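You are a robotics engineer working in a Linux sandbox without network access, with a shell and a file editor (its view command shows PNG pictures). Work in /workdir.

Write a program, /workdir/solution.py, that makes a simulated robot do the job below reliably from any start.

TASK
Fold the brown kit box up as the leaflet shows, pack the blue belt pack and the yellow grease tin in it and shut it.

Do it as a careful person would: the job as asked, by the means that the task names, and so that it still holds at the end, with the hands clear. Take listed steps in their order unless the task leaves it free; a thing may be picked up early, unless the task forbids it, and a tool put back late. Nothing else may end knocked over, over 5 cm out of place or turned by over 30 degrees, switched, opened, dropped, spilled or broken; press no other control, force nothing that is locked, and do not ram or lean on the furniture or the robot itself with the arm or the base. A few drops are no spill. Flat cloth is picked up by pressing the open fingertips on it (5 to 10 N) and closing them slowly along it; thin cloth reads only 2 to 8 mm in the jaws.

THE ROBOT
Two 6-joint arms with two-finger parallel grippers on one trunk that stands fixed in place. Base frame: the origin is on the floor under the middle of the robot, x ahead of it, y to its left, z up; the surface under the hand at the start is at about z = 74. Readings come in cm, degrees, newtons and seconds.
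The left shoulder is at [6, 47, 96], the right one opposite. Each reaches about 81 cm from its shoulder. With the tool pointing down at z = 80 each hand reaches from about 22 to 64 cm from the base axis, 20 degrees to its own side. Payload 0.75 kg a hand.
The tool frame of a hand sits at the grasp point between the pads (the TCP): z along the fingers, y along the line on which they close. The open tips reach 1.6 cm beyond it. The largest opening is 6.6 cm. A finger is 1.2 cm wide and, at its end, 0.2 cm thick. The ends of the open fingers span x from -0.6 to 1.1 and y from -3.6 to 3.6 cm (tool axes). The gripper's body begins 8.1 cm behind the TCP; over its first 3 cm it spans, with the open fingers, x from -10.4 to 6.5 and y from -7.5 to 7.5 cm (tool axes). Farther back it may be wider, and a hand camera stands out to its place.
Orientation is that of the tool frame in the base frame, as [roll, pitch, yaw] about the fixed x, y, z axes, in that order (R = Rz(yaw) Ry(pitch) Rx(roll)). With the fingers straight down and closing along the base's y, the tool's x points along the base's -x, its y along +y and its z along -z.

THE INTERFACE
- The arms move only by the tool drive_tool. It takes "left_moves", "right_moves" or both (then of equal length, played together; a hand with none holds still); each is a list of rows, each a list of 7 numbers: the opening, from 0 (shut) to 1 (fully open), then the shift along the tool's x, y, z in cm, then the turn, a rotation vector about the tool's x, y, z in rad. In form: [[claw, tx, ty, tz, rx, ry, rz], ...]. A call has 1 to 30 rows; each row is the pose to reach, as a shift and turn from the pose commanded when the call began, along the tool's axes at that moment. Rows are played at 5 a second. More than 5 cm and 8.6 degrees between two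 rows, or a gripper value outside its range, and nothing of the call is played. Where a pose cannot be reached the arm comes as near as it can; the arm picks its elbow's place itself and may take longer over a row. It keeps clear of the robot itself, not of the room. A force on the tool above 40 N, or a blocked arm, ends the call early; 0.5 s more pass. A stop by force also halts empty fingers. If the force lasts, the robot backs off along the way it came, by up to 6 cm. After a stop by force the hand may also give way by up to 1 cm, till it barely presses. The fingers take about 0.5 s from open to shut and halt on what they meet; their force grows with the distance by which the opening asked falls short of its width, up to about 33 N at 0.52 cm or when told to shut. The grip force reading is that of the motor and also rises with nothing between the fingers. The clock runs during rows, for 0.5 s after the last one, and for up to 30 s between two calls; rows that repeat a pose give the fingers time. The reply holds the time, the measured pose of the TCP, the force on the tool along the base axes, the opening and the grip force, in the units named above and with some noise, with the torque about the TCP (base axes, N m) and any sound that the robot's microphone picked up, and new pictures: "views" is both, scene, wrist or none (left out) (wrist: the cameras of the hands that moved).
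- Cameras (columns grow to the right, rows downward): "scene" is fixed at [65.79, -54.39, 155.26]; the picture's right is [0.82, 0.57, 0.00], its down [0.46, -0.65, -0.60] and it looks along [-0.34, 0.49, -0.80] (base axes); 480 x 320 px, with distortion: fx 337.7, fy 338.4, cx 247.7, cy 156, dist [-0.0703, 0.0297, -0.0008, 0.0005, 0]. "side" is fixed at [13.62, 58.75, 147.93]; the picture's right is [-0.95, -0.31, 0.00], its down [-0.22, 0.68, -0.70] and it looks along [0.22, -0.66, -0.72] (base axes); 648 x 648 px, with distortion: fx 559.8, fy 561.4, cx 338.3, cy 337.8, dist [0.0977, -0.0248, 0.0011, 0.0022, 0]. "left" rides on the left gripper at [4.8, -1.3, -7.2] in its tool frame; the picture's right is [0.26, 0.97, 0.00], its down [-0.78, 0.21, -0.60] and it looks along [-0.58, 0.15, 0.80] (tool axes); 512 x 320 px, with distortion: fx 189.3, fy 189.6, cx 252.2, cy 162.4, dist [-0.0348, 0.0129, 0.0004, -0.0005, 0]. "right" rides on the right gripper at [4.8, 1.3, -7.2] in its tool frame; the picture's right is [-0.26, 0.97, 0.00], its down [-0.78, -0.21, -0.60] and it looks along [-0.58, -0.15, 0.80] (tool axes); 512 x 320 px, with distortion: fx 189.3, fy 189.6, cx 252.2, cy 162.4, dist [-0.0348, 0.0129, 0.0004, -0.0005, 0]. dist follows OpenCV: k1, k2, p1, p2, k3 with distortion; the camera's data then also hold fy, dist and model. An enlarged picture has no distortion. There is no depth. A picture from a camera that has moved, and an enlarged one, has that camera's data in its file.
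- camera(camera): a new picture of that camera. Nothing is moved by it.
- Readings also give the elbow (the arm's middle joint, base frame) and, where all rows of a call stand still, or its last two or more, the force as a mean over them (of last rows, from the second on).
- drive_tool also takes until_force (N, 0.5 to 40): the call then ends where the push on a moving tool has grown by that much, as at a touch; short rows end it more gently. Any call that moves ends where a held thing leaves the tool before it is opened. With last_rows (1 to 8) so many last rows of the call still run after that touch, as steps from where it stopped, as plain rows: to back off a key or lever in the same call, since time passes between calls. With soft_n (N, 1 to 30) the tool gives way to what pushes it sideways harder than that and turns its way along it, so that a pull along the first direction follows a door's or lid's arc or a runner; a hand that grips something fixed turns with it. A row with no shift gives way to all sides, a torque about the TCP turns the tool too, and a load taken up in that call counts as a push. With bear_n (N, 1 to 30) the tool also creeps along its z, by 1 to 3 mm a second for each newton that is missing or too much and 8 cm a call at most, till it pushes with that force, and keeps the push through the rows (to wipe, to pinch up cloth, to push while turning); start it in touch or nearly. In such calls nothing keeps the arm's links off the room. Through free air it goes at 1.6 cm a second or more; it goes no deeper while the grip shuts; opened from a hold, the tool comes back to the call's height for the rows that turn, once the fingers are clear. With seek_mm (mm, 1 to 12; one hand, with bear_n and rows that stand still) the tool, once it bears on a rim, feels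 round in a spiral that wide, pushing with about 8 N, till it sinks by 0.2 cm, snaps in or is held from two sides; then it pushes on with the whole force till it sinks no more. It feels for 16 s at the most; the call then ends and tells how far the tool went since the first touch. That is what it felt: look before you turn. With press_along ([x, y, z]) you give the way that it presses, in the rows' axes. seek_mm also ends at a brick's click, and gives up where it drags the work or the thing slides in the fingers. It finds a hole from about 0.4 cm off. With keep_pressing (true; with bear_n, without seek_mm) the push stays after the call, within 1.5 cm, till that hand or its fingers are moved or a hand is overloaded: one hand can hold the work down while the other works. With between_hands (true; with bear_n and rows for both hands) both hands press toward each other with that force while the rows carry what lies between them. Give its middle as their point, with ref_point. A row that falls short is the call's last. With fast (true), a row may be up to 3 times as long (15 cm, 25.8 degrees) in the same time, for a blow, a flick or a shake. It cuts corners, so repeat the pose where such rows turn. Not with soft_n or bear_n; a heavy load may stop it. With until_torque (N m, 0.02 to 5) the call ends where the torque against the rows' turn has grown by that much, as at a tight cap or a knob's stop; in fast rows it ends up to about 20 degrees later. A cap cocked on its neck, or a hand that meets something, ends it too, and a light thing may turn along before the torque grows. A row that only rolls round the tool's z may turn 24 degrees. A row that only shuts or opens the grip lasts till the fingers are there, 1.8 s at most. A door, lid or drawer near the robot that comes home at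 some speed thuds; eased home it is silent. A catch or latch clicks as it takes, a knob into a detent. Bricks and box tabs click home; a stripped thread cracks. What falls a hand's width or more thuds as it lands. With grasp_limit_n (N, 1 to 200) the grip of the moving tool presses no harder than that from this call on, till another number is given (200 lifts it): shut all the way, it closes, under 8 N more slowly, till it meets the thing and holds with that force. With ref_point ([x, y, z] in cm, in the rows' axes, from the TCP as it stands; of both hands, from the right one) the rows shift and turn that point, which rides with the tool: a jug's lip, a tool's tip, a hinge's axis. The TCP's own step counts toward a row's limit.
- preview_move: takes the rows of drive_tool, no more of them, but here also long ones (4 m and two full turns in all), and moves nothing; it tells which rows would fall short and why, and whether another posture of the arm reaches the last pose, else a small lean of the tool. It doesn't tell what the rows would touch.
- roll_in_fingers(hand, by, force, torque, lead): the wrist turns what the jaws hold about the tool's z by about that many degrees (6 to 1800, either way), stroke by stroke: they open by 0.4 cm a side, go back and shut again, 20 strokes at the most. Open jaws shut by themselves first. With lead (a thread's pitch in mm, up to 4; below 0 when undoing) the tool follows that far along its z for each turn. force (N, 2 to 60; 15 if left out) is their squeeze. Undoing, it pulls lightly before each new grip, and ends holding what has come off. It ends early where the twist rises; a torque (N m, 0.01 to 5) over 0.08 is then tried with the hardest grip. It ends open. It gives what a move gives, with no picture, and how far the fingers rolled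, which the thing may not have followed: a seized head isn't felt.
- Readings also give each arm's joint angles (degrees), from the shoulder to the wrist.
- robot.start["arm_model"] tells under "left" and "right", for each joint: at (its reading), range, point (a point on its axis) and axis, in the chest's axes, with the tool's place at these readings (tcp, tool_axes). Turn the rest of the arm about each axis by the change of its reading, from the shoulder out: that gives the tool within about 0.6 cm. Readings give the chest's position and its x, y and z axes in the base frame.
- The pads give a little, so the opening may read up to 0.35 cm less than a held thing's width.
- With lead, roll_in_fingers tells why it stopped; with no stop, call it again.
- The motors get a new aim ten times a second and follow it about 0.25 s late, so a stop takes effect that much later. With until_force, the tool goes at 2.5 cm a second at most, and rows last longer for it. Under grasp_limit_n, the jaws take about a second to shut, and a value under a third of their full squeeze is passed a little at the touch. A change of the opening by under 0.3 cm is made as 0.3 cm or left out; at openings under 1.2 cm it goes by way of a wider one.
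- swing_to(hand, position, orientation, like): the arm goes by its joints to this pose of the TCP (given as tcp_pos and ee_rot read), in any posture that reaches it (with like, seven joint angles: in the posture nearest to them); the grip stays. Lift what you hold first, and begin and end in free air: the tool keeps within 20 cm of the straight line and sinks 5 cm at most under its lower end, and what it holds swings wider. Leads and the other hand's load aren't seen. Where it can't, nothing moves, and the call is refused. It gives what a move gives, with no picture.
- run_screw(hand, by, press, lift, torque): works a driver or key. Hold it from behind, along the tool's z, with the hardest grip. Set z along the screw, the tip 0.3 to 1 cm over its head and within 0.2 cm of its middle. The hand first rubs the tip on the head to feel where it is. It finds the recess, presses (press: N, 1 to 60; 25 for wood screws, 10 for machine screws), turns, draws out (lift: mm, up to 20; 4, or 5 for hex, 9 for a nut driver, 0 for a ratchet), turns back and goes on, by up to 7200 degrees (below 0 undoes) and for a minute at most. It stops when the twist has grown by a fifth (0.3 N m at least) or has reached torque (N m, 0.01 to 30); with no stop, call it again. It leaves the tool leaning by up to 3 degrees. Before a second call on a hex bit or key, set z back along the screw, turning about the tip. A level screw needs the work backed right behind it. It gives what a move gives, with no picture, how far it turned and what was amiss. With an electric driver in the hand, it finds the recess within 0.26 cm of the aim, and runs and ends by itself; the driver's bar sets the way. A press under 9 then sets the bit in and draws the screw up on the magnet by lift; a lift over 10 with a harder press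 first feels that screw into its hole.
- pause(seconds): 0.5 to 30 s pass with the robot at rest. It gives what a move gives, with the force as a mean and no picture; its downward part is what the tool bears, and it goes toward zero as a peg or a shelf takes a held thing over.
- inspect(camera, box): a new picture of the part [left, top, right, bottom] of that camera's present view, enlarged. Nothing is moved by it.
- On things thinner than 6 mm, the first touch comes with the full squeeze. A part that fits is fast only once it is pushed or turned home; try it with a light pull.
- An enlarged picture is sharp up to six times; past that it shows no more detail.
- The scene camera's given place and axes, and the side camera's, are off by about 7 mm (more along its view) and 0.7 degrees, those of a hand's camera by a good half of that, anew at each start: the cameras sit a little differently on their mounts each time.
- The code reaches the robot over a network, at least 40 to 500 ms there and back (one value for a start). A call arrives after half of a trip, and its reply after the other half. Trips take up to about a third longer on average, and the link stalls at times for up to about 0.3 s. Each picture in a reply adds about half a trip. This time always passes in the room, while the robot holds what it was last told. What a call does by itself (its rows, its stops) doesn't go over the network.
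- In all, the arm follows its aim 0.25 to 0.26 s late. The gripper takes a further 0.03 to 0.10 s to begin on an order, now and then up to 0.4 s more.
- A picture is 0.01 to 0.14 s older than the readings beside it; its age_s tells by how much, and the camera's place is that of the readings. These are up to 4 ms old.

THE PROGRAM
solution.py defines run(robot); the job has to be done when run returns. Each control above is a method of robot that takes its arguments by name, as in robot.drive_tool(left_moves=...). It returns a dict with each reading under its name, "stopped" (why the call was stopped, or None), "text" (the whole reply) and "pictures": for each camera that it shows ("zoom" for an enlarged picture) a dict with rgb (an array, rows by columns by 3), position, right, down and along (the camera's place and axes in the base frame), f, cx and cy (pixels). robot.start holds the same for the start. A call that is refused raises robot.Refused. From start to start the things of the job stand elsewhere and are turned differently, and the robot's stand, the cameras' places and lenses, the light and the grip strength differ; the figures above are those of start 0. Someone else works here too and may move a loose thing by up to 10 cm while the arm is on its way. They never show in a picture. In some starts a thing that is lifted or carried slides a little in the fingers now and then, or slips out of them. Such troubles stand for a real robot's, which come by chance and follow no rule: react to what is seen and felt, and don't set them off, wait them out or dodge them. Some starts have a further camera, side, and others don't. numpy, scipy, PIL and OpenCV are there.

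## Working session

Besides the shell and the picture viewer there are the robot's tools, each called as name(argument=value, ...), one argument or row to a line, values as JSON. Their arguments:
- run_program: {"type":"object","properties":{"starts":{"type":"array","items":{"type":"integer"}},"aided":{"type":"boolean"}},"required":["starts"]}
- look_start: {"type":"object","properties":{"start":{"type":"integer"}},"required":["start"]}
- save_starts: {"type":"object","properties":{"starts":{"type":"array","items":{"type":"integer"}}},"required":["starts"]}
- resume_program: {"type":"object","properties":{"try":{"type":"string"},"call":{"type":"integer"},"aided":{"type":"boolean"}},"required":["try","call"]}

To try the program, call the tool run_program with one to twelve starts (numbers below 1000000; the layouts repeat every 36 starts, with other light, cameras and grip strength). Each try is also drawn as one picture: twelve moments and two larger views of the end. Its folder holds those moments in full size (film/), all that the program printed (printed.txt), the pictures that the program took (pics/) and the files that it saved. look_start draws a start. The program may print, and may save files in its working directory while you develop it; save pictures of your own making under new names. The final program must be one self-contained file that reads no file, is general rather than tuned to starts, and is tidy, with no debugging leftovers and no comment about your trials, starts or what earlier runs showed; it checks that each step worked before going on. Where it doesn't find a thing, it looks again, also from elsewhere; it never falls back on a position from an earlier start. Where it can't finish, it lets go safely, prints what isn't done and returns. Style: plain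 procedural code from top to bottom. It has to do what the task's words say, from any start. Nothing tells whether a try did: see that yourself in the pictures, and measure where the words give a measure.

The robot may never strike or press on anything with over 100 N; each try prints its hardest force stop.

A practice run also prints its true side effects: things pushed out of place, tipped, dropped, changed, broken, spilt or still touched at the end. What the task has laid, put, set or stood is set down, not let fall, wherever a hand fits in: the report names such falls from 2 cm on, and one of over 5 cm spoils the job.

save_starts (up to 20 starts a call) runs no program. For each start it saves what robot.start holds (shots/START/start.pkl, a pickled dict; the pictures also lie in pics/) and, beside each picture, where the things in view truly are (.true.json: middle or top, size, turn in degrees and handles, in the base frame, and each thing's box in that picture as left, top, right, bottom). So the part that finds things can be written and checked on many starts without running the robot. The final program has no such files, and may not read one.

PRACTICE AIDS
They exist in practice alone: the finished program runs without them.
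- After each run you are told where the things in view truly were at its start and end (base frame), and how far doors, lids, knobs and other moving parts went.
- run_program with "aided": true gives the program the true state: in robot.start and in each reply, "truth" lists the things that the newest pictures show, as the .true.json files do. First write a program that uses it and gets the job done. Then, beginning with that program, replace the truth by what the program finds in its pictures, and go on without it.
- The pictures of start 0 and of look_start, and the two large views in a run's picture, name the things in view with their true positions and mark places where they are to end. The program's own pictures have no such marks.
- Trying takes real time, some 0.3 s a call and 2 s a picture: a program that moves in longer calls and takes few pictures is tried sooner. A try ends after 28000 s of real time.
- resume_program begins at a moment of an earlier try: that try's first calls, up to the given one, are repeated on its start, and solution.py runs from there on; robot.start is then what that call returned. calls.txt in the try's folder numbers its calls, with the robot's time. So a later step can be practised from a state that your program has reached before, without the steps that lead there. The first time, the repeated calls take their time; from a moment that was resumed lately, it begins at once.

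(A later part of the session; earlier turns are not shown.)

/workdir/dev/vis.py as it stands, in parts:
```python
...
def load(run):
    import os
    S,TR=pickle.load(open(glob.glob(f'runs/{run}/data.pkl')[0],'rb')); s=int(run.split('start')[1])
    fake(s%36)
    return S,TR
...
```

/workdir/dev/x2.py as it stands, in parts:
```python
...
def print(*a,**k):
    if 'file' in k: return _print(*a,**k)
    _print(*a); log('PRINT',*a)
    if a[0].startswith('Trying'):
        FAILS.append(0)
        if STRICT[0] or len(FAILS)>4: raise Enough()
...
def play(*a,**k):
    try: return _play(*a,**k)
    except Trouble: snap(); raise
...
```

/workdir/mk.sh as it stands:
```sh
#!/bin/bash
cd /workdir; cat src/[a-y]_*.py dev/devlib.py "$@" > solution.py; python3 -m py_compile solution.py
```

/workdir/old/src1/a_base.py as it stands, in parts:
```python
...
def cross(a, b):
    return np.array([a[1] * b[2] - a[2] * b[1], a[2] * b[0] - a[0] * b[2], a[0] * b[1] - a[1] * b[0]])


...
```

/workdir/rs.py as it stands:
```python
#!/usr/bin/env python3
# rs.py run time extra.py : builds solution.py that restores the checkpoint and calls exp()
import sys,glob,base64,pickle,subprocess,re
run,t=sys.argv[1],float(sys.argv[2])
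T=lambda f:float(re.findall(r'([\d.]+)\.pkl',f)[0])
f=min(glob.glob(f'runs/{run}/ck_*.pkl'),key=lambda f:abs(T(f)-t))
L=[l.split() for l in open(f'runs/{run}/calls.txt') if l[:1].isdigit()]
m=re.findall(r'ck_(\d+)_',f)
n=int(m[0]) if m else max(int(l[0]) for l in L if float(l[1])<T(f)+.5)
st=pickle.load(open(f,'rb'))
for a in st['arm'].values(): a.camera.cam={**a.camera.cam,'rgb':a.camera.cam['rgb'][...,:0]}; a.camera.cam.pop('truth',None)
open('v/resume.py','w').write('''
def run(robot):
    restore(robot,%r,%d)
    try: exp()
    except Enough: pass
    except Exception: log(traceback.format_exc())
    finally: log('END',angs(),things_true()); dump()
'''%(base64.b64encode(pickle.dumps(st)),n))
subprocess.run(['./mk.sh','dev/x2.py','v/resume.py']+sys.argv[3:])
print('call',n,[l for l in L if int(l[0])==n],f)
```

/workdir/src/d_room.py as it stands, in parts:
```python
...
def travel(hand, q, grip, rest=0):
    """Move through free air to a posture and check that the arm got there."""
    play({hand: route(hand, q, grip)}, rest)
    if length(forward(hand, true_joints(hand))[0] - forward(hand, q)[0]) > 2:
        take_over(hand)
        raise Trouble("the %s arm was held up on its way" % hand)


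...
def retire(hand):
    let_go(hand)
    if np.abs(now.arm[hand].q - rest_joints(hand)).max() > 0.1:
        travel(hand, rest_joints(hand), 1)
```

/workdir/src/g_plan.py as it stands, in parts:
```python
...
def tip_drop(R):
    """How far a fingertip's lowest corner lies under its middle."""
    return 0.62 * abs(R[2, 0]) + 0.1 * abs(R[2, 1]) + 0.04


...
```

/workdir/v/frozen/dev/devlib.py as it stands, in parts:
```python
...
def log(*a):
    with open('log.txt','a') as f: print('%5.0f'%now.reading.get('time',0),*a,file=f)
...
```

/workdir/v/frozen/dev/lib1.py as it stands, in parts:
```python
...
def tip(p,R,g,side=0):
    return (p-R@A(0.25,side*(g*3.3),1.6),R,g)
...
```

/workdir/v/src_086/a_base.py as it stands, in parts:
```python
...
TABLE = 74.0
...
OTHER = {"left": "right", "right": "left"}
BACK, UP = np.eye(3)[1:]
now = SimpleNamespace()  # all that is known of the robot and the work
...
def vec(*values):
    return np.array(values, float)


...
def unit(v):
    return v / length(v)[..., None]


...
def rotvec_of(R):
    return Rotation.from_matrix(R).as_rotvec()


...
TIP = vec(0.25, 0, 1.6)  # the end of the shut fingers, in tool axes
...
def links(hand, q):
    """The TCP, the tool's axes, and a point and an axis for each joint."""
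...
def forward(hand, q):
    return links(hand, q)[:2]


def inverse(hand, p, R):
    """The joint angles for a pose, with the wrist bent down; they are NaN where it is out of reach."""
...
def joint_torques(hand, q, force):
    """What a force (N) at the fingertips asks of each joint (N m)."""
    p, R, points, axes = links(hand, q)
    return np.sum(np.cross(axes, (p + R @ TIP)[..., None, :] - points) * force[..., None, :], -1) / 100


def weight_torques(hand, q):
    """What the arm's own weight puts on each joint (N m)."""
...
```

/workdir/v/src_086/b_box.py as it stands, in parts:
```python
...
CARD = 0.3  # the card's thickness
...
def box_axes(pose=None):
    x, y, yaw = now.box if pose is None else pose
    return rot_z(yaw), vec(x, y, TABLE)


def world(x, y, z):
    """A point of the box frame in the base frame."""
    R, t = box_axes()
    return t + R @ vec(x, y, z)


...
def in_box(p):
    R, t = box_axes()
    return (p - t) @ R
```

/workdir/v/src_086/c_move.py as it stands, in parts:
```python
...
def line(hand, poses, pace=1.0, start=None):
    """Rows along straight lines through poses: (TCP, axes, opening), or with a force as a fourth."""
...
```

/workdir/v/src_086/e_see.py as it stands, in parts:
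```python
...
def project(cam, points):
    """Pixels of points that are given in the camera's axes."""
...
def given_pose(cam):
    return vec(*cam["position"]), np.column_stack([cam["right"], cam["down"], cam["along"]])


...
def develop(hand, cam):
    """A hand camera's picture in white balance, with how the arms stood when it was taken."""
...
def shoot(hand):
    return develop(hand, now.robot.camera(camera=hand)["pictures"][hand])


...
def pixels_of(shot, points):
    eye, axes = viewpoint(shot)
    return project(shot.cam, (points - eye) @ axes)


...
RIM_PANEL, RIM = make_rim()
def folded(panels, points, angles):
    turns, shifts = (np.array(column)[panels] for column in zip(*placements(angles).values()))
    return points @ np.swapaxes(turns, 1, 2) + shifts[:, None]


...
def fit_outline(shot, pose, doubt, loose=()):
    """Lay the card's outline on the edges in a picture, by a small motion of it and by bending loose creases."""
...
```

```bash
cd /workdir && ls runs/085_start36/pics; cat > v/q7.py <<'P'
import sys,json,glob; sys.path.insert(0,'dev'); import ck
ck.load('083_start36',909,globals())
ims=[]
h='right'; p,R=forward(h,now.arm[h].q); print(in_box(p+R@TIP))
p=world(7.85,-6.46,9.12); R=box_axes()[0]@np.array([[0.02,0.69,-0.72],[0.97,-0.19,-0.16],[-0.24,-0.7,-0.68]])
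for f in sorted(glob.glob('runs/085_start36/pics/*zoom*.json'))[:2]:
    c=json.load(open(f)); im=cv2.convertScaleAbs(cv2.imread(f[:-5]+'.png'),alpha=1.8); print({k:v for k,v in c.items()}, im.shape)
    c.setdefault('dist',[0]*5); c.setdefault('fy',c['f'])
    eye,axes=given_pose(c)
    def dot(P,col):
        u=project(c,(P-eye)@axes); cv2.circle(im,(int(u[0]),int(u[1])),2,col,-1)
    for x in np.linspace(-0.35,0.85,5): dot(p+R@vec(x,0,1.6),(0,0,255))
    for z in np.linspace(-5,1.6,8): dot(p+R@vec(0.25,0,z),(0,255,255))
    xb=unit(vec(33.4-51.2,-1.4-2.3,1.0))
    for x in np.linspace(0,8.9,10): dot(vec(41.0,7.5,81.75)+xb*x,(0,255,0))
    ims.append(cv2.resize(im,(700,700)))
cv2.imwrite('v/a.png',np.hstack(ims))
P
python3 v/q7.py
```

```text
363_left.json
363_left.png
364_scene.json
364_scene.png
365_side.json
365_side.png
366_zoom.json
366_zoom.png
367_zoom.json
367_zoom.png
368_right.json
368_right.png
369_zoom.json
369_zoom.png
[ 6.7 -6.5  8. ]
{'position': [-38.49, 76.18, 151.06], 'right': [-0.7437, -0.6685, 0.0], 'down': [-0.3268, 0.3636, -0.8723], 'along': [0.5832, -0.6487, -0.4889], 'f': 2790.2, 'cx': 411.9, 'cy': -95.3, 'age_s': 0.016} (320, 480, 3)
{'position': [65.64, 61.5, 134.01], 'right': [-0.9162, 0.4007, 0.0], 'down': [0.2342, 0.5355, -0.8115], 'along': [-0.3251, -0.7435, -0.5844], 'f': 3815.3, 'cx': 12.2, 'cy': 78.4, 'age_s': 0.019} (648, 648, 3)
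```

View /workdir/v/a.png

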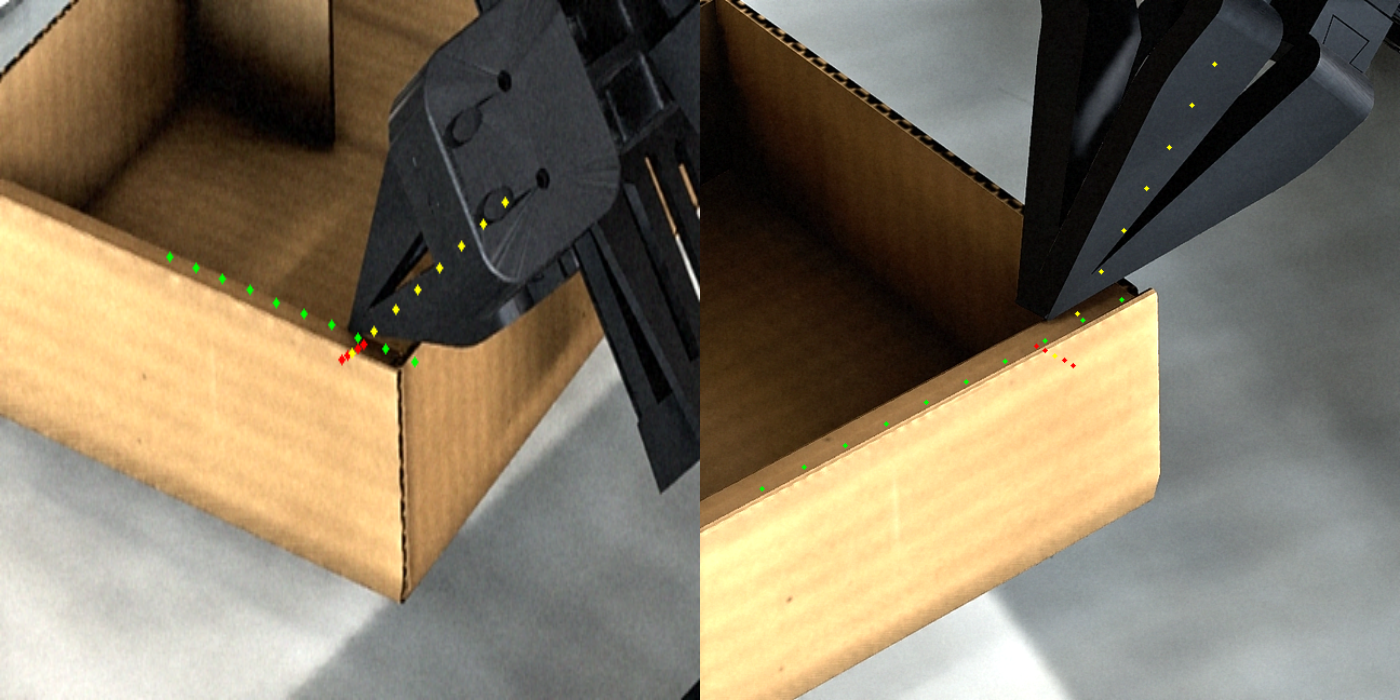

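```bash
cd /workdir && cat > v/q7.py <<'P'
import sys,json,glob; sys.path.insert(0,'dev'); import ck
ck.load('083_start36',909,globals())
h='right'; f='runs/085_start36/pics/368_right'
c=json.load(open(f+'.json')); c['rgb']=cv2.imread(f+'.png')[...,::-1]; now.reading={'right_gripper_width':0}
shot=develop(h,c); print(np.degrees(shot.q),np.degrees(now.arm[h].offset),now.arm[h].camera.error*100, np.degrees(now.arm[h].q))
im=cv2.resize(cv2.convertScaleAbs(c['rgb'],alpha=1.6),None,fx=3,fy=3)
xb=unit(vec(33.4-51.2,-1.4-2.3,1.0)); zb=unit(vec(41.0,7.5,81.6)-vec(40.8,7.55,79.0)); 
yb=unit(vec(46.1,-19.2,75.0)-vec(42.1,0.5,76.0)); zb=unit(np.cross(xb,yb)); R=np.stack([xb,np.cross(zb,xb),zb],-1); t=vec(42.1,0.5,76.0)-0.15*zb
def dot(P,col):
    for u in pixels_of(shot,np.atleast_2d(P)):
        if np.abs(u).max()<3000: cv2.circle(im,(int(3*u[0]+1),int(3*u[1]+1)),2,col,-1)
dot(folded(RIM_PANEL,RIM,now.angles)[:,0]@R.T+t,(0,255,0))
p,Rt=forward(h,shot.q+now.arm[h].offset)
dot(np.array([p+Rt@vec(x,0,1.6) for x in np.linspace(-.35,.85,5)]),(255,0,0))
print((p+Rt@TIP-t)@R)
cv2.imwrite('v/a.png',im[:700,300:1300,::-1])
P
python3 v/q7.py
```

```text
[ 74.4  42.1  83.9 -69.3  39.4  27.9] [-0.7  0.2 -0.4  4.6 -1.6 -1.8] [ 2.2  1.8  0.3 -0.5  0.8  0.4] [ 73.7  42.4  83.5 -64.9  37.9  26. ]
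[ 6.8 -7.7  5.5]
```

View /workdir/v/a.png

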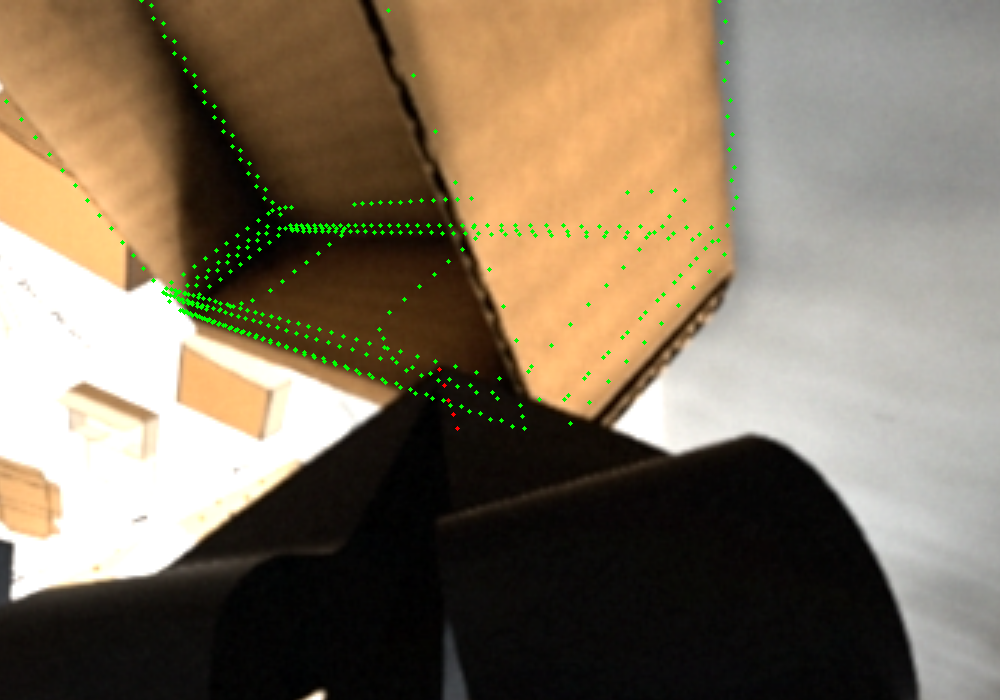

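```bash
cd /workdir && cat > dev/y94.py <<'P'
def exp():
    def meas(tag):
        shot=shoot(hand); f=fit_outline(shot,now.box,(2,2,1.5,3,3,3)); R,t=box_axes()
        q=shot.q+now.arm[hand].offset; p,Rt=forward(hand,q); tip=p+Rt@TIP
        err=R@(f.axes.T@(tip-f.origin))+t-tip; rot=np.degrees(rotvec_of(R@f.axes.T))
        P,A=links(hand,q)[2:]
        log(tag,f.count,'%.2f'%f.share,'tiperr(tool)',err@Rt,'rot.axes456',A[3:]@rot,'z %.2f'%(tip[2]-TABLE),'F',now.reading[hand+'_force'],'tq',joint_torques(hand,q,now.arm[hand].push)[3:],'g',weight_torques(hand,q)[3:])
    for hand,q0,spot in (('right',(73.7,42.4,83.5,-64.9,37.9,26),(38,6)),('right',(73.7,42.4,83.5,-64.9,37.9,116),(42,6)),('left',(60,42.4,83.5,60,37.9,26),(42,8))):
        R=forward(hand,np.radians(q0))[1]; tip=vec(*spot,TABLE+CARD+tip_drop(R)); p=tip-R@TIP
        retire(OTHER[hand])
        travel(hand,inverse(hand,p+7*UP,R),0,rest=3); log(hand,np.degrees(now.arm[hand].q)); meas('hover')
        play({hand:line(hand,[(p+2*UP,R,0)])},rest=3); meas('low')
        for f in (3,14,27):
            play({hand:line(hand,[(p,R,0,-f*UP)])},rest=3); meas('F%d'%f)
        play({hand:line(hand,[(p,R,0),(p+2*UP,R,0)])},rest=3); meas('low')
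        play({hand:line(hand,[(p+7*UP,R,0)])},rest=3); meas('hover')
        retire(hand); travel(hand,inverse(hand,p+7*UP,R),0,rest=3); meas('again')
P
./rs.py 083_start36 133 dev/y94.py
```

```text
call 54 [['54', '132.7', 's', 'drive_tool']] runs/083_start36/ck_54_133.pkl
```

resume_program(
  try="083_start36",
  call=54,
  aided=true,
)

```text
start 36: the program ran to its end; ended at 243 s after 54 calls; force stops 0; side effects: kit box flap is still touched; picture: runs/089_start36/film.png
truly, at the start (base frame, cm): brown kit box middle [44.4, 8.2, 74.1], turned 176.0 degrees; blue belt pack middle [38.4, -34.8, 75.0], turned -54.0 degrees; brown kit box inside top [44.4, 8.1, 74.3], turned 176.0 degrees; yellow grease tin middle [24.2, -13.7, 75.0], turned -62.0 degrees; brown kit box right side middle [32.6, 9.1, 74.1], turned to -0.0 degrees (shut 90.0, open 0.0); brown kit box right back ear middle [31.9, -1.2, 74.1], turned to 0.0 degrees (shut 90.0, open 0.0); brown kit box back wall middle [43.7, -2.1, 74.1], turned to -0.0 degrees (shut 90.0, open 0.0); brown kit box right front ear middle [33.4, 19.3, 74.1], turned to -0.0 degrees (shut 90.0, open 0.0); brown kit box front wall middle [45.1, 18.5, 74.1], turned to -0.0 degrees (shut 90.0, open 0.0); brown kit box right lid wing middle [32.3, -11.4, 74.1], turned to 0.0 degrees (shut 90.0, open 0.0); brown kit box wall top middle [45.3, 21.5, 74.1], turned to -0.0 degrees (shut 90.0, open 0.0); brown kit box lid middle [43.0, -11.8, 74.1], turned to 0.0 degrees (shut 90.0, open 0.0); brown kit box left side middle [56.2, 7.4, 74.1], turned to -0.0 degrees (shut 90.0, open 0.0); brown kit box inner wall middle [45.6, 24.4, 74.1], turned to -0.0 degrees (shut 90.0, open 0.0); brown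 kit box left back ear middle [55.5, -2.8, 74.1], turned to 0.0 degrees (shut 90.0, open 0.0); brown kit box lid flap middle [42.3, -21.2, 74.1], turned to 0.0 degrees (shut 90.0, open 0.0)
truly, at the end (base frame, cm): brown kit box middle [36.9, -27.7, 79.4], turned 118.0 degrees; blue belt pack middle [38.4, -34.8, 75.0], turned -54.0 degrees; brown kit box inside top [36.8, -27.8, 79.6], turned 118.0 degrees; yellow grease tin middle [24.2, -13.7, 75.0], turned -62.0 degrees; brown kit box lid middle [20.5, -36.6, 86.9], turned to 3.6 degrees (shut 90.0, open 0.0); brown kit box left lid wing middle [25.3, -46.2, 87.0], turned to -0.0 degrees (shut 90.0, open 0.0); brown kit box back wall middle [28.3, -32.4, 82.8], turned to 3.8 degrees (shut 90.0, open 0.0); brown kit box lid flap middle [13.1, -40.6, 91.0], turned to 1.0 degrees (shut 90.0, open 0.0); brown kit box left back ear middle [33.9, -42.7, 82.5], turned to 0.1 degrees (shut 90.0, open 0.0); brown kit box right lid wing middle [15.1, -27.3, 87.0], turned to -0.0 degrees (shut 90.0, open 0.0); brown kit box right front ear middle [39.8, -12.7, 76.1], turned to 0.3 degrees (shut 90.0, open 0.0); brown kit box right back ear middle [22.7, -22.0, 82.6], turned to 1.0 degrees (shut 90.0, open 0.0); brown kit box left side middle [42.5, -38.1, 79.3], turned to -0.8 degrees (shut 90.0, open 0.0); brown kit box right side middle [31.3, -17.3, 79.3], turned to -0.8 degrees (shut 90.0, open 0.0); leaflet middle [71.9, 7.2, 87.3], turned -87.0 degrees; brown kit box inner wall middle [50.6, -20.3, 74.8], turned to 1.7 degrees (shut 90.0, open 0.0)
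truly, parts that move: brown kit box right side turns from 90 (shut) to 0 (open) degrees: -0 at the start, -0.8 to 0.1 on the way, -0.8 at the end; brown kit box right back ear turns from 90 (shut) to 0 (open) degrees: 0 at the start, 0 to 1.1 on the way, 1 at the end; brown kit box back wall turns from 90 (shut) to 0 (open) degrees: -0 at the start, -1.2 to 4.3 on the way, 3.8 at the end; brown kit box right front ear turns from 90 (shut) to 0 (open) degrees: -0 at the start, -0 to 0.3 on the way, 0.3 at the end; brown kit box front wall turns from 90 (shut) to 0 (open) degrees: -0 at the start, -0 to 3.4 on the way, 2.3 at the end; brown kit box right lid wing turns from 90 (shut) to 0 (open) degrees: 0 at the start, 0 to 0 on the way, -0 at the end; brown kit box wall top turns from 90 (shut) to 0 (open) degrees: -0 at the start, -0 to 2.5 on the way, 1.7 at the end; brown kit box lid turns from 90 (shut) to 0 (open) degrees: 0 at the start, -0.2 to 4 on the way, 3.6 at the end
```

```bash
cd /workdir; cat runs/089_start36/log.txt | cut -c7-200 | tr -s ' '; tail -1 v/s4.txt
```

```text
right [ 69.4 44.12 80.95 -64.35 35.09 22.22]
hover 55 0.92 tiperr(tool) [ 0.39 -0.11 -0.06] rot.axes456 [-0.1 0.05 -0.16] z 7.87 F [-2.8, -6.5, 2.6] tq [0. 0. 0.] g [ 0.27 0.03 -0.06]
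low 51 0.91 tiperr(tool) [ 0.28 -0.18 -0.01] rot.axes456 [-0.03 0.12 -0.21] z 2.67 F [-2.0, -6.9, 3.3] tq [0. 0. 0.] g [ 0.25 -0.06 -0.06]
F3 9 0.64 tiperr(tool) [ 0.01 -0.07 0.14] rot.axes456 [0.1 0.28 0.06] z 0.56 F [-2.2, -5.6, 6.2] tq [ 0.25 -0.13 0.01] g [ 0.24 -0.09 -0.06]
F14 10 0.67 tiperr(tool) [ 0.03 -0.07 0.14] rot.axes456 [0.05 0.2 0.03] z 0.51 F [-1.9, -2.6, 15.6] tq [ 1.17 -0.63 0.02] g [ 0.24 -0.1 -0.06]
F27 10 0.67 tiperr(tool) [ 0.03 -0.07 0.15] rot.axes456 [0.08 0.25 0.04] z 0.53 F [-1.0, -3.2, 27.5] tq [ 2.27 -1.24 0.05] g [ 0.24 -0.1 -0.06]
low 38 0.70 tiperr(tool) [ 0.36 -0.19 0.04] rot.axes456 [-0.07 0.43 -0.16] z 2.51 F [2.2, 7.5, -6.7] tq [0. 0. 0.] g [ 0.24 -0.06 -0.06]
hover 36 0.71 tiperr(tool) [-0.1 -0.33 -0.1 ] rot.axes456 [-0.71 0.38 -0.88] z 7.33 F [2.1, 5.8, -4.3] tq [0. 0. 0.] g [ 0.26 0.02 -0.06]
again 0 0.00 tiperr(tool) [0. 0. 0.] rot.axes456 [0. 0. 0.] z 7.76 F [-2.0, -6.7, 1.7] tq [0. 0. 0.] g [ 0.26 0.03 -0.06]
right [ 64.87 46.12 76.1 -60.55 33.06 104.59]
hover 1 0.01 tiperr(tool) [-0.03 -0. -0.02] rot.axes456 [-0.03 0.04 -0.04] z 7.92 F [-3.6, -7.0, 2.0] tq [0. 0. 0.] g [0.33 0.03 0.02]
low 1 0.02 tiperr(tool) [0. 0. 0.] rot.axes456 [0. 0. 0.] z 2.96 F [-2.1, -5.8, 3.3] tq [0. 0. 0.] g [ 0.31 -0.07 0.02]
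F3 0 0.00 tiperr(tool) [0. 0. 0.] rot.axes456 [0. 0. 0.] z 0.56 F [-4.4, -7.2, 6.6] tq [ 0.23 -0.07 -0. ] g [ 0.3 -0.1 0.02]
F14 0 0.00 tiperr(tool) [0. 0. 0.] rot.axes456 [0. 0. 0.] z 0.58 F [-5.1, -7.3, 16.6] tq [ 1.1 -0.32 -0.01] g [ 0.3 -0.1 0.02]
F27 0 0.00 tiperr(tool) [0. 0. 0.] rot.axes456 [0. 0. 0.] z 0.61 F [-3.7, -8.2, 28.5] tq [ 2.12 -0.59 -0.02] g [ 0.3 -0.1 0.02]
low 1 0.03 tiperr(tool) [ 0. -0. 0.] rot.axes456 [ 0. -0. 0.] z 2.71 F [2.9, 7.0, -5.6] tq [0. 0. 0.] g [ 0.31 -0.06 0.02]
hover 1 0.01 tiperr(tool) [-0.02 -0. -0.01] rot.axes456 [-0.02 0.02 -0.03] z 7.83 F [2.9, 8.0, -4.2] tq [0. 0. 0.] g [0.33 0.03 0.02]
again 1 0.01 tiperr(tool) [-0.55 -0.03 -0.49] rot.axes456 [-0.59 0.74 -0.8 ] z 8.00 F [-2.7, -6.8, 2.1] tq [0. 0. 0.] g [0.33 0.03 0.02]
left [30.91 40.63 86.28 54.91 57.23 7.93]
hover 1 0.02 tiperr(tool) [0.83 0.48 0.49] rot.axes456 [-0.85 0.52 -0.29] z 7.57 F [-6.3, 4.5, 3.1] tq [0. 0. 0.] g [-0.35 -0.12 0.05]
low 0 0.00 tiperr(tool) [0. 0. 0.] rot.axes456 [0. 0. 0.] z 2.65 F [-4.8, 3.9, 3.1] tq [0. 0. 0.] g [-0.33 -0.17 0.05]
F3 0 0.00 tiperr(tool) [0. 0. 0.] rot.axes456 [0. 0. 0.] z 0.15 F [-4.6, 3.0, 3.1] tq [-0.32 -0.23 -0. ] g [-0.31 -0.19 0.05]
F14 0 0.00 tiperr(tool) [0. 0. 0.] rot.axes456 [0. 0. 0.] z 0.11 F [-3.4, 4.6, 14.4] tq [-1.47 -1.08 -0.02] g [-0.31 -0.19 0.05]
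F27 0 0.00 tiperr(tool) [0. 0. 0.] rot.axes456 [0. 0. 0.] z 0.07 F [-3.9, 3.5, 23.7] tq [-2.85 -2.11 -0.04] g [-0.31 -0.19 0.05]
low 0 0.00 tiperr(tool) [0. 0. 0.] rot.axes456 [0. 0. 0.] z 2.54 F [4.9, -3.4, -4.2] tq [0. 0. 0.] g [-0.33 -0.17 0.05]
hover 1 0.02 tiperr(tool) [0.87 0.5 0.51] rot.axes456 [-0.86 0.52 -0.29] z 7.39 F [3.8, -2.8, -3.8] tq [0. 0. 0.] g [-0.35 -0.12 0.05]
again 1 0.02 tiperr(tool) [0.77 0.46 0.47] rot.axes456 [-0.83 0.51 -0.28] z 7.47 F [-5.9, 4.2, 1.5] tq [0. 0. 0.] g [-0.35 -0.12 0.05]
END RB=1 FW=2 WT=2 IW=2 BW=4 LID=4 FL=1 [([38.4, -34.8, 75.0], -54.0, 0), ([24.2, -13.7, 75.0], -62.0, 0)]
18 FAIL max2.7  88s (34,13,31) s+L:2.3 T(39,3,28) s-R:2.2 e--R:0.5 e++L:1.7 T(40,2,28) e-+L:2.2 ASIDE(54,-26,45)bR:0.7 T(35,-4,1) e+-R:1.2 topR:0.4 T(40,-8,2) frontR:2.7 T(50,-13,45) w-R:1.0 w+L:1.9 flapL:1.9 T(47,-12,41) INbR:1.6 T(35,3,12) INgL:1.2 !!there is no room to work on the lid
```

```bash
cd /workdir && wc -l src/*.py && cat src/a_base.py src/b_box.py src/c_move.py
```

```text
   138 src/a_base.py
    93 src/b_box.py
   129 src/c_move.py
   179 src/d_room.py
   339 src/e_see.py
   247 src/f_look.py
   170 src/g_plan.py
   153 src/h_shift.py
   301 src/i_fold.py
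   140 src/j_pack.py
   135 src/k_lid.py
   113 src/l_run.py
  2137 total
"""Fold the kit box, pack the belt pack and the grease tin in it, and shut it.

Lengths are in cm. The box frame has its origin under the middle of the box's
floor, x toward the right side wall, y toward the lid and z up.
"""
import re
from itertools import product
from types import SimpleNamespace

import cv2
import numpy as np
from scipy.ndimage import map_coordinates, maximum_filter
from scipy.optimize import least_squares
from scipy.spatial import cKDTree
from scipy.spatial.distance import cdist
from scipy.spatial.transform import Rotation

TABLE = 74.0
HANDS = ("left", "right")
SIGN = {"left": -1, "right": 1}
OTHER = {"left": "right", "right": "left"}
BACK, UP = np.eye(3)[1:]

now = SimpleNamespace()  # all that is known of the robot and the work


class Trouble(Exception):
    """A step that could not be done."""


# ---------------------------------------------------------------- small geometry

def vec(*values):
    return np.array(values, float)


def length(v):
    return np.linalg.norm(v, axis=-1)


def unit(v):
    return v / length(v)[..., None]


def turn(rotvec):
    return cv2.Rodrigues(np.asarray(rotvec, float))[0]


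def rotvec_of(R):
    return Rotation.from_matrix(R).as_rotvec()


def rot_y(a):
    c, s, o = np.cos(a), np.sin(a), np.zeros(np.shape(a))
    return np.stack([c, o, s, o, o + 1, o, -s, o, c], -1).reshape(*o.shape, 3, 3)


def rot_z(a):
    c, s, o = np.cos(a), np.sin(a), np.zeros(np.shape(a))
    return np.stack([c, -s, o, s, c, o, o, o, o + 1], -1).reshape(*o.shape, 3, 3)


def frame(z, y):
    """Axes with this z, and y as near to the given one as can be."""
    x = unit(np.cross(y, z))
    return np.stack([x, np.cross(unit(z), x), unit(z)], -1)


def grid(*ranges):
    """Every combination of some values, one to a row."""
    return np.stack(np.meshgrid(*ranges, indexing="ij"), -1).reshape(-1, len(ranges)).astype(float)


DOWN = frame(-UP, vec(0, 1, 0))  # the tool's axes with the fingers straight down


# ---------------------------------------------------------------- the arms' geometry

UPPER, BEND, FORE, HAND = 30.585, np.arctan2(5.955, 30), 30.0, 19.97
Q_LOW = np.radians([-175, -104, 2, -175, -105, -175])
Q_HIGH = np.radians([175, 70, 178, 175, 126, 175])
OPENING = 6.6
TIP = vec(0.25, 0, 1.6)  # the end of the shut fingers, in tool axes


def shoulder(hand):
    return vec(6, -47 * SIGN[hand], 96)


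def links(hand, q):
    """The TCP, the tool's axes, and a point and an axis for each joint."""
    s, q = SIGN[hand], np.moveaxis(q, -1, 0)
    waist = rot_z(s * q[0])
    base = shoulder(hand) + 0 * waist[..., 2]
    elbow = base + (waist @ rot_y(q[1] + BEND))[..., 2] * UPPER
    fore = waist @ rot_y(q[1] + q[2])
    wrist = elbow + fore[..., 2] * FORE
    rolled = fore @ rot_z(s * q[3])
    R = rolled @ rot_y(q[4]) @ rot_z(s * q[5])
    points = [base, base, elbow, wrist, wrist, wrist]
    axes = [s * waist[..., 2], waist[..., 1], waist[..., 1], s * fore[..., 2], rolled[..., 1], s * R[..., 2]]
    return wrist + R[..., 2] * HAND, R, np.stack(points, -2), np.stack(axes, -2)


def forward(hand, q):
    return links(hand, q)[:2]


def inverse(hand, p, R):
    """The joint angles for a pose, with the wrist bent down; they are NaN where it is out of reach."""
    s = SIGN[hand]
    w = p - R[..., 2] * HAND - shoulder(hand)
    d = length(w)
    d = np.where((d > 8) & (d < UPPER + FORE - 0.01), d, np.nan)
    waist = np.arctan2(w[..., 1], w[..., 0])
    lift = np.arccos(w[..., 2] / d) - np.arccos((UPPER ** 2 + d * d - FORE ** 2) / (2 * UPPER * d)) - BEND
    elbow = np.pi + BEND - np.arccos((UPPER ** 2 + FORE ** 2 - d * d) / (2 * UPPER * FORE))
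    M = np.swapaxes(rot_z(waist) @ rot_y(lift + elbow), -1, -2) @ R
    return np.stack([s * waist, lift, elbow, s * np.arctan2(M[..., 1, 2], M[..., 0, 2]),
                     np.arccos(np.clip(M[..., 2, 2], -1, 1)), s * np.arctan2(M[..., 2, 1], -M[..., 2, 0])], -1)


def joint_torques(hand, q, force):
    """What a force (N) at the fingertips asks of each joint (N m)."""
    p, R, points, axes = links(hand, q)
    return np.sum(np.cross(axes, (p + R @ TIP)[..., None, :] - points) * force[..., None, :], -1) / 100


def weight_torques(hand, q):
    """What the arm's own weight puts on each joint (N m)."""
    _, R, points, axes = links(hand, q)
    base, elbow, wrist = (points[..., i, :] for i in (0, 2, 3))
    masses = [(0.8, base + 0.7 * (elbow - base), 2), (0.8, elbow + 0.55 * (wrist - elbow), 3),
              (0.85, wrist + R @ vec(-1, 0, 8.5), 6)]
    return -0.0981 * sum(np.cross(axes, centre[..., None, :] - points)[..., 2] * mass * (np.arange(6) < carried_by)
                         for mass, centre, carried_by in masses)


# ---------------------------------------------------------------- the box's geometry

CARD = 0.3  # the card's thickness


def make_panels():
    """Each panel of the flat blank: what it hangs on, its crease, the way out from it, its outline."""
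    panels = {}

    def add(name, parent, pivot, out, outline):
        outline = np.array(outline, float)
        if np.sum(outline[:, 0] * np.roll(outline[:, 1], -1) - outline[:, 1] * np.roll(outline[:, 0], -1)) < 0:
            outline = outline[::-1]
        panels[name] = SimpleNamespace(parent=parent, pivot=vec(*pivot, CARD / 2), out=vec(*out, 0),
                                       axis=vec(out[1], -out[0], 0), outline=outline)

    def strip(y0, x0, y1, x1):
        return [(x0, y0), (x1, y1), (-x1, y1), (-x0, y0)]

    add("floor", None, (0, 0), (0, 1), strip(-7.66, 9.15, 7.65, 9.15))
    add("front", "floor", (0, -7.66), (0, -1), strip(-7.66, 9.25, -12.96, 9.25))
    add("top", "front", (0, -12.96), (0, -1), strip(-12.96, 8.9, -13.64, 8.9))
    add("inner", "top", (0, -13.64), (0, -1), strip(-13.64, 8.87, -18.85, 8.6))
    add("back", "floor", (0, 7.65), (0, 1), strip(7.65, 9.2, 12.96, 9.2))
    add("lid", "back", (0, 12.96), (0, 1), strip(12.96, 8.75, 27.25, 8.75))
    add("flap", "lid", (0, 27.25), (0, 1), strip(27.25, 8.25, 31.7, 7.05))
    ear = [(9.55, 7.32), (14.32, 7.32), (14.32, 11.27), (13.3, 13.25), (9.55, 13.25)]
    wing = [(8.7, 13.5), (9.65, 13.73), (10.53, 14.3), (11.43, 15.27), (12.38, 16.73), (13.25, 18.48),
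            (13.25, 24.8), (8.7, 26.6)]
    for s in (1, -1):
        add(("side", s), "floor", (9.15 * s, 0), (s, 0),
            [(9.15 * s, -7.32), (14.5 * s, -7.32), (14.5 * s, 7.32), (9.15 * s, 7.32)])
        for end in (1, -1):
            add(("ear", s, end), ("side", s), (11.9 * s, 7.32 * end), (0, end), [(x * s, y * end) for x, y in ear])
        add(("wing", s), "lid", (8.7 * s, 20), (s, 0), [(x * s, y) for x, y in wing])
    return panels


PANELS = make_panels()
SIDES, WINGS = ([(name, s) for s in (1, -1)] for name in ("side", "wing"))
EARS = [("ear", s, end) for s, end in product((1, -1), repeat=2)]


def kind(name):
    return name if isinstance(name, str) else name[0]


def chain(name):
    """A panel and all that it hangs on."""
    return [name] + chain(PANELS[name].parent) if name else []


def rolled(front, bend):
    """The creases of the front wall, with its inner wall bent over by so much in all."""
    return {"front": front, "top": bend / 2, "inner": bend / 2}


def ears_of(name, angle):
    return {ear: angle for ear in EARS if PANELS[ear].parent == name}


def placements(angles):
    """For each panel the turn and shift that take it from the flat blank to its folded place."""
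    placed = {"floor": (np.eye(3), np.zeros(3))}
    for name, panel in PANELS.items():
        if panel.parent:
            R, t = placed[panel.parent]
            fold = turn(panel.axis * np.radians(angles[name]))
            placed[name] = R @ fold, t + R @ (panel.pivot - fold @ panel.pivot)
    return placed


def box_axes(pose=None):
    x, y, yaw = now.box if pose is None else pose
    return rot_z(yaw), vec(x, y, TABLE)


def world(x, y, z):
    """A point of the box frame in the base frame."""
    R, t = box_axes()
    return t + R @ vec(x, y, z)


def way(x, y, z):
    """A direction of the box frame in the base frame."""
    return box_axes()[0] @ vec(x, y, z)


def in_box(p):
    R, t = box_axes()
    return (p - t) @ R


# ---------------------------------------------------------------- moving the arms

STIFFNESS = vec(100, 265, 227, 100, 95, 15)  # N m per rad
SAG = np.radians([0, 0.145, 0.17, 0.6, 1.0, 1.0])  # rad per N m of the arm's weight
STICK = np.radians([0.22, 0.75, 0.42, 0.15, 0.11, 0.33])  # how far friction holds each joint back


def read_joints(hand):
    """The motors' angles, taken from the TCP's reading since that has more digits."""
    r = now.reading
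    rough = np.radians(np.delete(r[hand + "_joint angles"], 2))
    R = Rotation.from_euler("xyz", r[hand + "_ee_rot"], degrees=True).as_matrix()
    fine = inverse(hand, vec(*r[hand + "_tcp_pos"]), R)
    return fine if np.abs(fine - rough).max() < 0.005 else rough


def true_joints(hand):
    return read_joints(hand) + now.arm[hand].offset


def jaws(hand):
    return now.reading[hand + "_gripper_width"]


def tip_at(hand, side=0):
    """Where the end of the fingers is, in the box frame: their middle, or the finger on one side."""
    p, R = forward(hand, true_joints(hand))
    return in_box(p + R @ (TIP + vec(0, side * jaws(hand) / 2, 0)))


def take_over(hand):
    """Start following an arm from where it rests; a swing on the spot makes its commanded pose known."""
    arm = now.arm[hand]
    q = read_joints(hand)
    p, R = forward(hand, q - SAG * weight_torques(hand, q))
    now.reading = now.robot.swing_to(hand=hand, position=p.tolist(),
                                     orientation=Rotation.from_matrix(R).as_euler("xyz", degrees=True).tolist())
    arm.commanded = p, R
    arm.q = true_joints(hand)
    arm.grip = min(1.0, jaws(hand) / (OPENING - 0.05))
    arm.drift = np.zeros(6)
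    arm.push = np.zeros(3)


def step(q, grip, push=(0, 0, 0)):
    """One row of a path: joint angles, the opening (0 to 1) and a force to exert."""
    return SimpleNamespace(q=q, grip=grip, push=vec(*push))


def line(hand, poses, pace=1.0, start=None):
    """Rows along straight lines through poses: (TCP, axes, opening), or with a force as a fourth."""
    last = start or now.arm[hand]
    grip, push = last.grip, last.push
    p, R = forward(hand, last.q)
    path = []
    for p1, R1, grip1, *force in poses:
        push1 = force[0] if force else np.zeros(3)
        swing = rotvec_of(R.T @ R1)
        n = int(max(length(p1 - p) / pace, np.degrees(length(swing)) / min(6, 5 * pace),
                    length(push1 - push) / 4, abs(grip1 - grip) / 0.3) - 1e-3) + 1
        ks = np.arange(1, n + 1) / n
        qs = inverse(hand, p + ks[:, None] * (p1 - p), np.array([R @ turn(k * swing) for k in ks]))
        if np.isnan(qs).any():
            raise Trouble("the %s hand can't reach" % hand)
        path += [step(q, grip + k * (grip1 - grip), push + k * (push1 - push)) for q, k in zip(qs, ks)]
        p, R, grip, push = p1, R1, grip1, push1
    return path


def glide(hand, q0, q1, grip):
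    """Rows along a straight line in the joints."""
    p, R = forward(hand, np.linspace(q0, q1, 9))
    far = length(np.diff(p, axis=0)).max() * 8
    wide = length(rotvec_of(np.swapaxes(R[:-1], 1, 2) @ R[1:])).max() * 8
    n = int(max(far / 3.5, np.degrees(wide) / 7)) + 1
    return [step(q, grip) for q in np.linspace(q0, q1, n + 1)[1:]]


def aims(hand, path):
    """The poses to command so that the soft, sticking joints follow a path, and each joint's way of moving."""
    arm = now.arm[hand]
    q = np.array([row.q for row in path])
    load = joint_torques(hand, q, np.array([row.push for row in path])) / STIFFNESS
    drifts = [arm.drift]
    for change in np.diff(np.vstack([arm.q, q]), axis=0):
        drifts.append(np.clip(drifts[-1] + change / np.radians(0.1), -1, 1))
    drifts = np.array(drifts[1:])
    return list(zip(*forward(hand, q - arm.offset - SAG * weight_torques(hand, q) + STICK * drifts + load), drifts))


def play(paths, rest=1, carrying=False, squeeze=200):
    """Play paths of one or both hands together; `rest` more rows let them settle."""
    count = max(len(path) for path in paths.values()) + rest
    paths = {hand: path + path[-1:] * (count - len(path)) for hand, path in paths.items()}
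    wanted = {hand: aims(hand, path) for hand, path in paths.items()}
    rows = []
    before = {hand: now.arm[hand].commanded for hand in paths}
    for i in range(count):
        shifts = {h: (wanted[h][i][0] - before[h][0], rotvec_of(before[h][1].T @ wanted[h][i][1])) for h in paths}
        n = int(max(max(length(d) / 4.8, np.degrees(length(w)) / 8.3) for d, w in shifts.values())) + 1
        for k in np.arange(1, n + 1) / n:
            rows.append((i, {h: (before[h][0] + k * d, before[h][1] @ turn(k * w)) for h, (d, w) in shifts.items()}))
        before = rows[-1][1]
    for first in range(0, len(rows), 30):
        part = rows[first:first + 30]
        moves = {}
        for hand, path in paths.items():
            p0, R0 = now.arm[hand].commanded
            moves[hand + "_moves"] = [[float(np.clip(path[i].grip, 0, 1)), *(R0.T @ (poses[hand][0] - p0)).tolist(),
                                       *rotvec_of(R0.T @ poses[hand][1]).tolist()] for i, poses in part]
        now.reading = now.robot.drive_tool(**moves, grasp_limit_n=squeeze, views="none")
        now.clicks += sum(said.count("click") for said in re.findall("heard:.*", now.reading["text"]))
        why = now.reading["stopped"] or "".join(re.findall("out of reach.*", now.reading["text"])[:1])
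        if why:
            remaining = {hand: [step(arm.q, arm.grip, arm.push)] for hand, arm in now.arm.items()}
            for hand in HANDS:
                take_over(hand)
            if carrying or "left the tool" not in why:  # card that slides between the fingers counts as held
                raise Trouble("a hand was " + why)
            i = part[min(int(re.search(r"\d+", why).group()), len(part)) - 1][0]
            remaining.update({hand: path[i:i + 1] * 3 + path[i:] for hand, path in paths.items()})
            return play(remaining, 0, carrying, squeeze)
        i, poses = part[-1]
        for hand, path in paths.items():
            arm = now.arm[hand]
            arm.commanded, arm.drift = poses[hand], wanted[hand][i][2]
            arm.q, arm.grip, arm.push = path[i].q, path[i].grip, path[i].push
```

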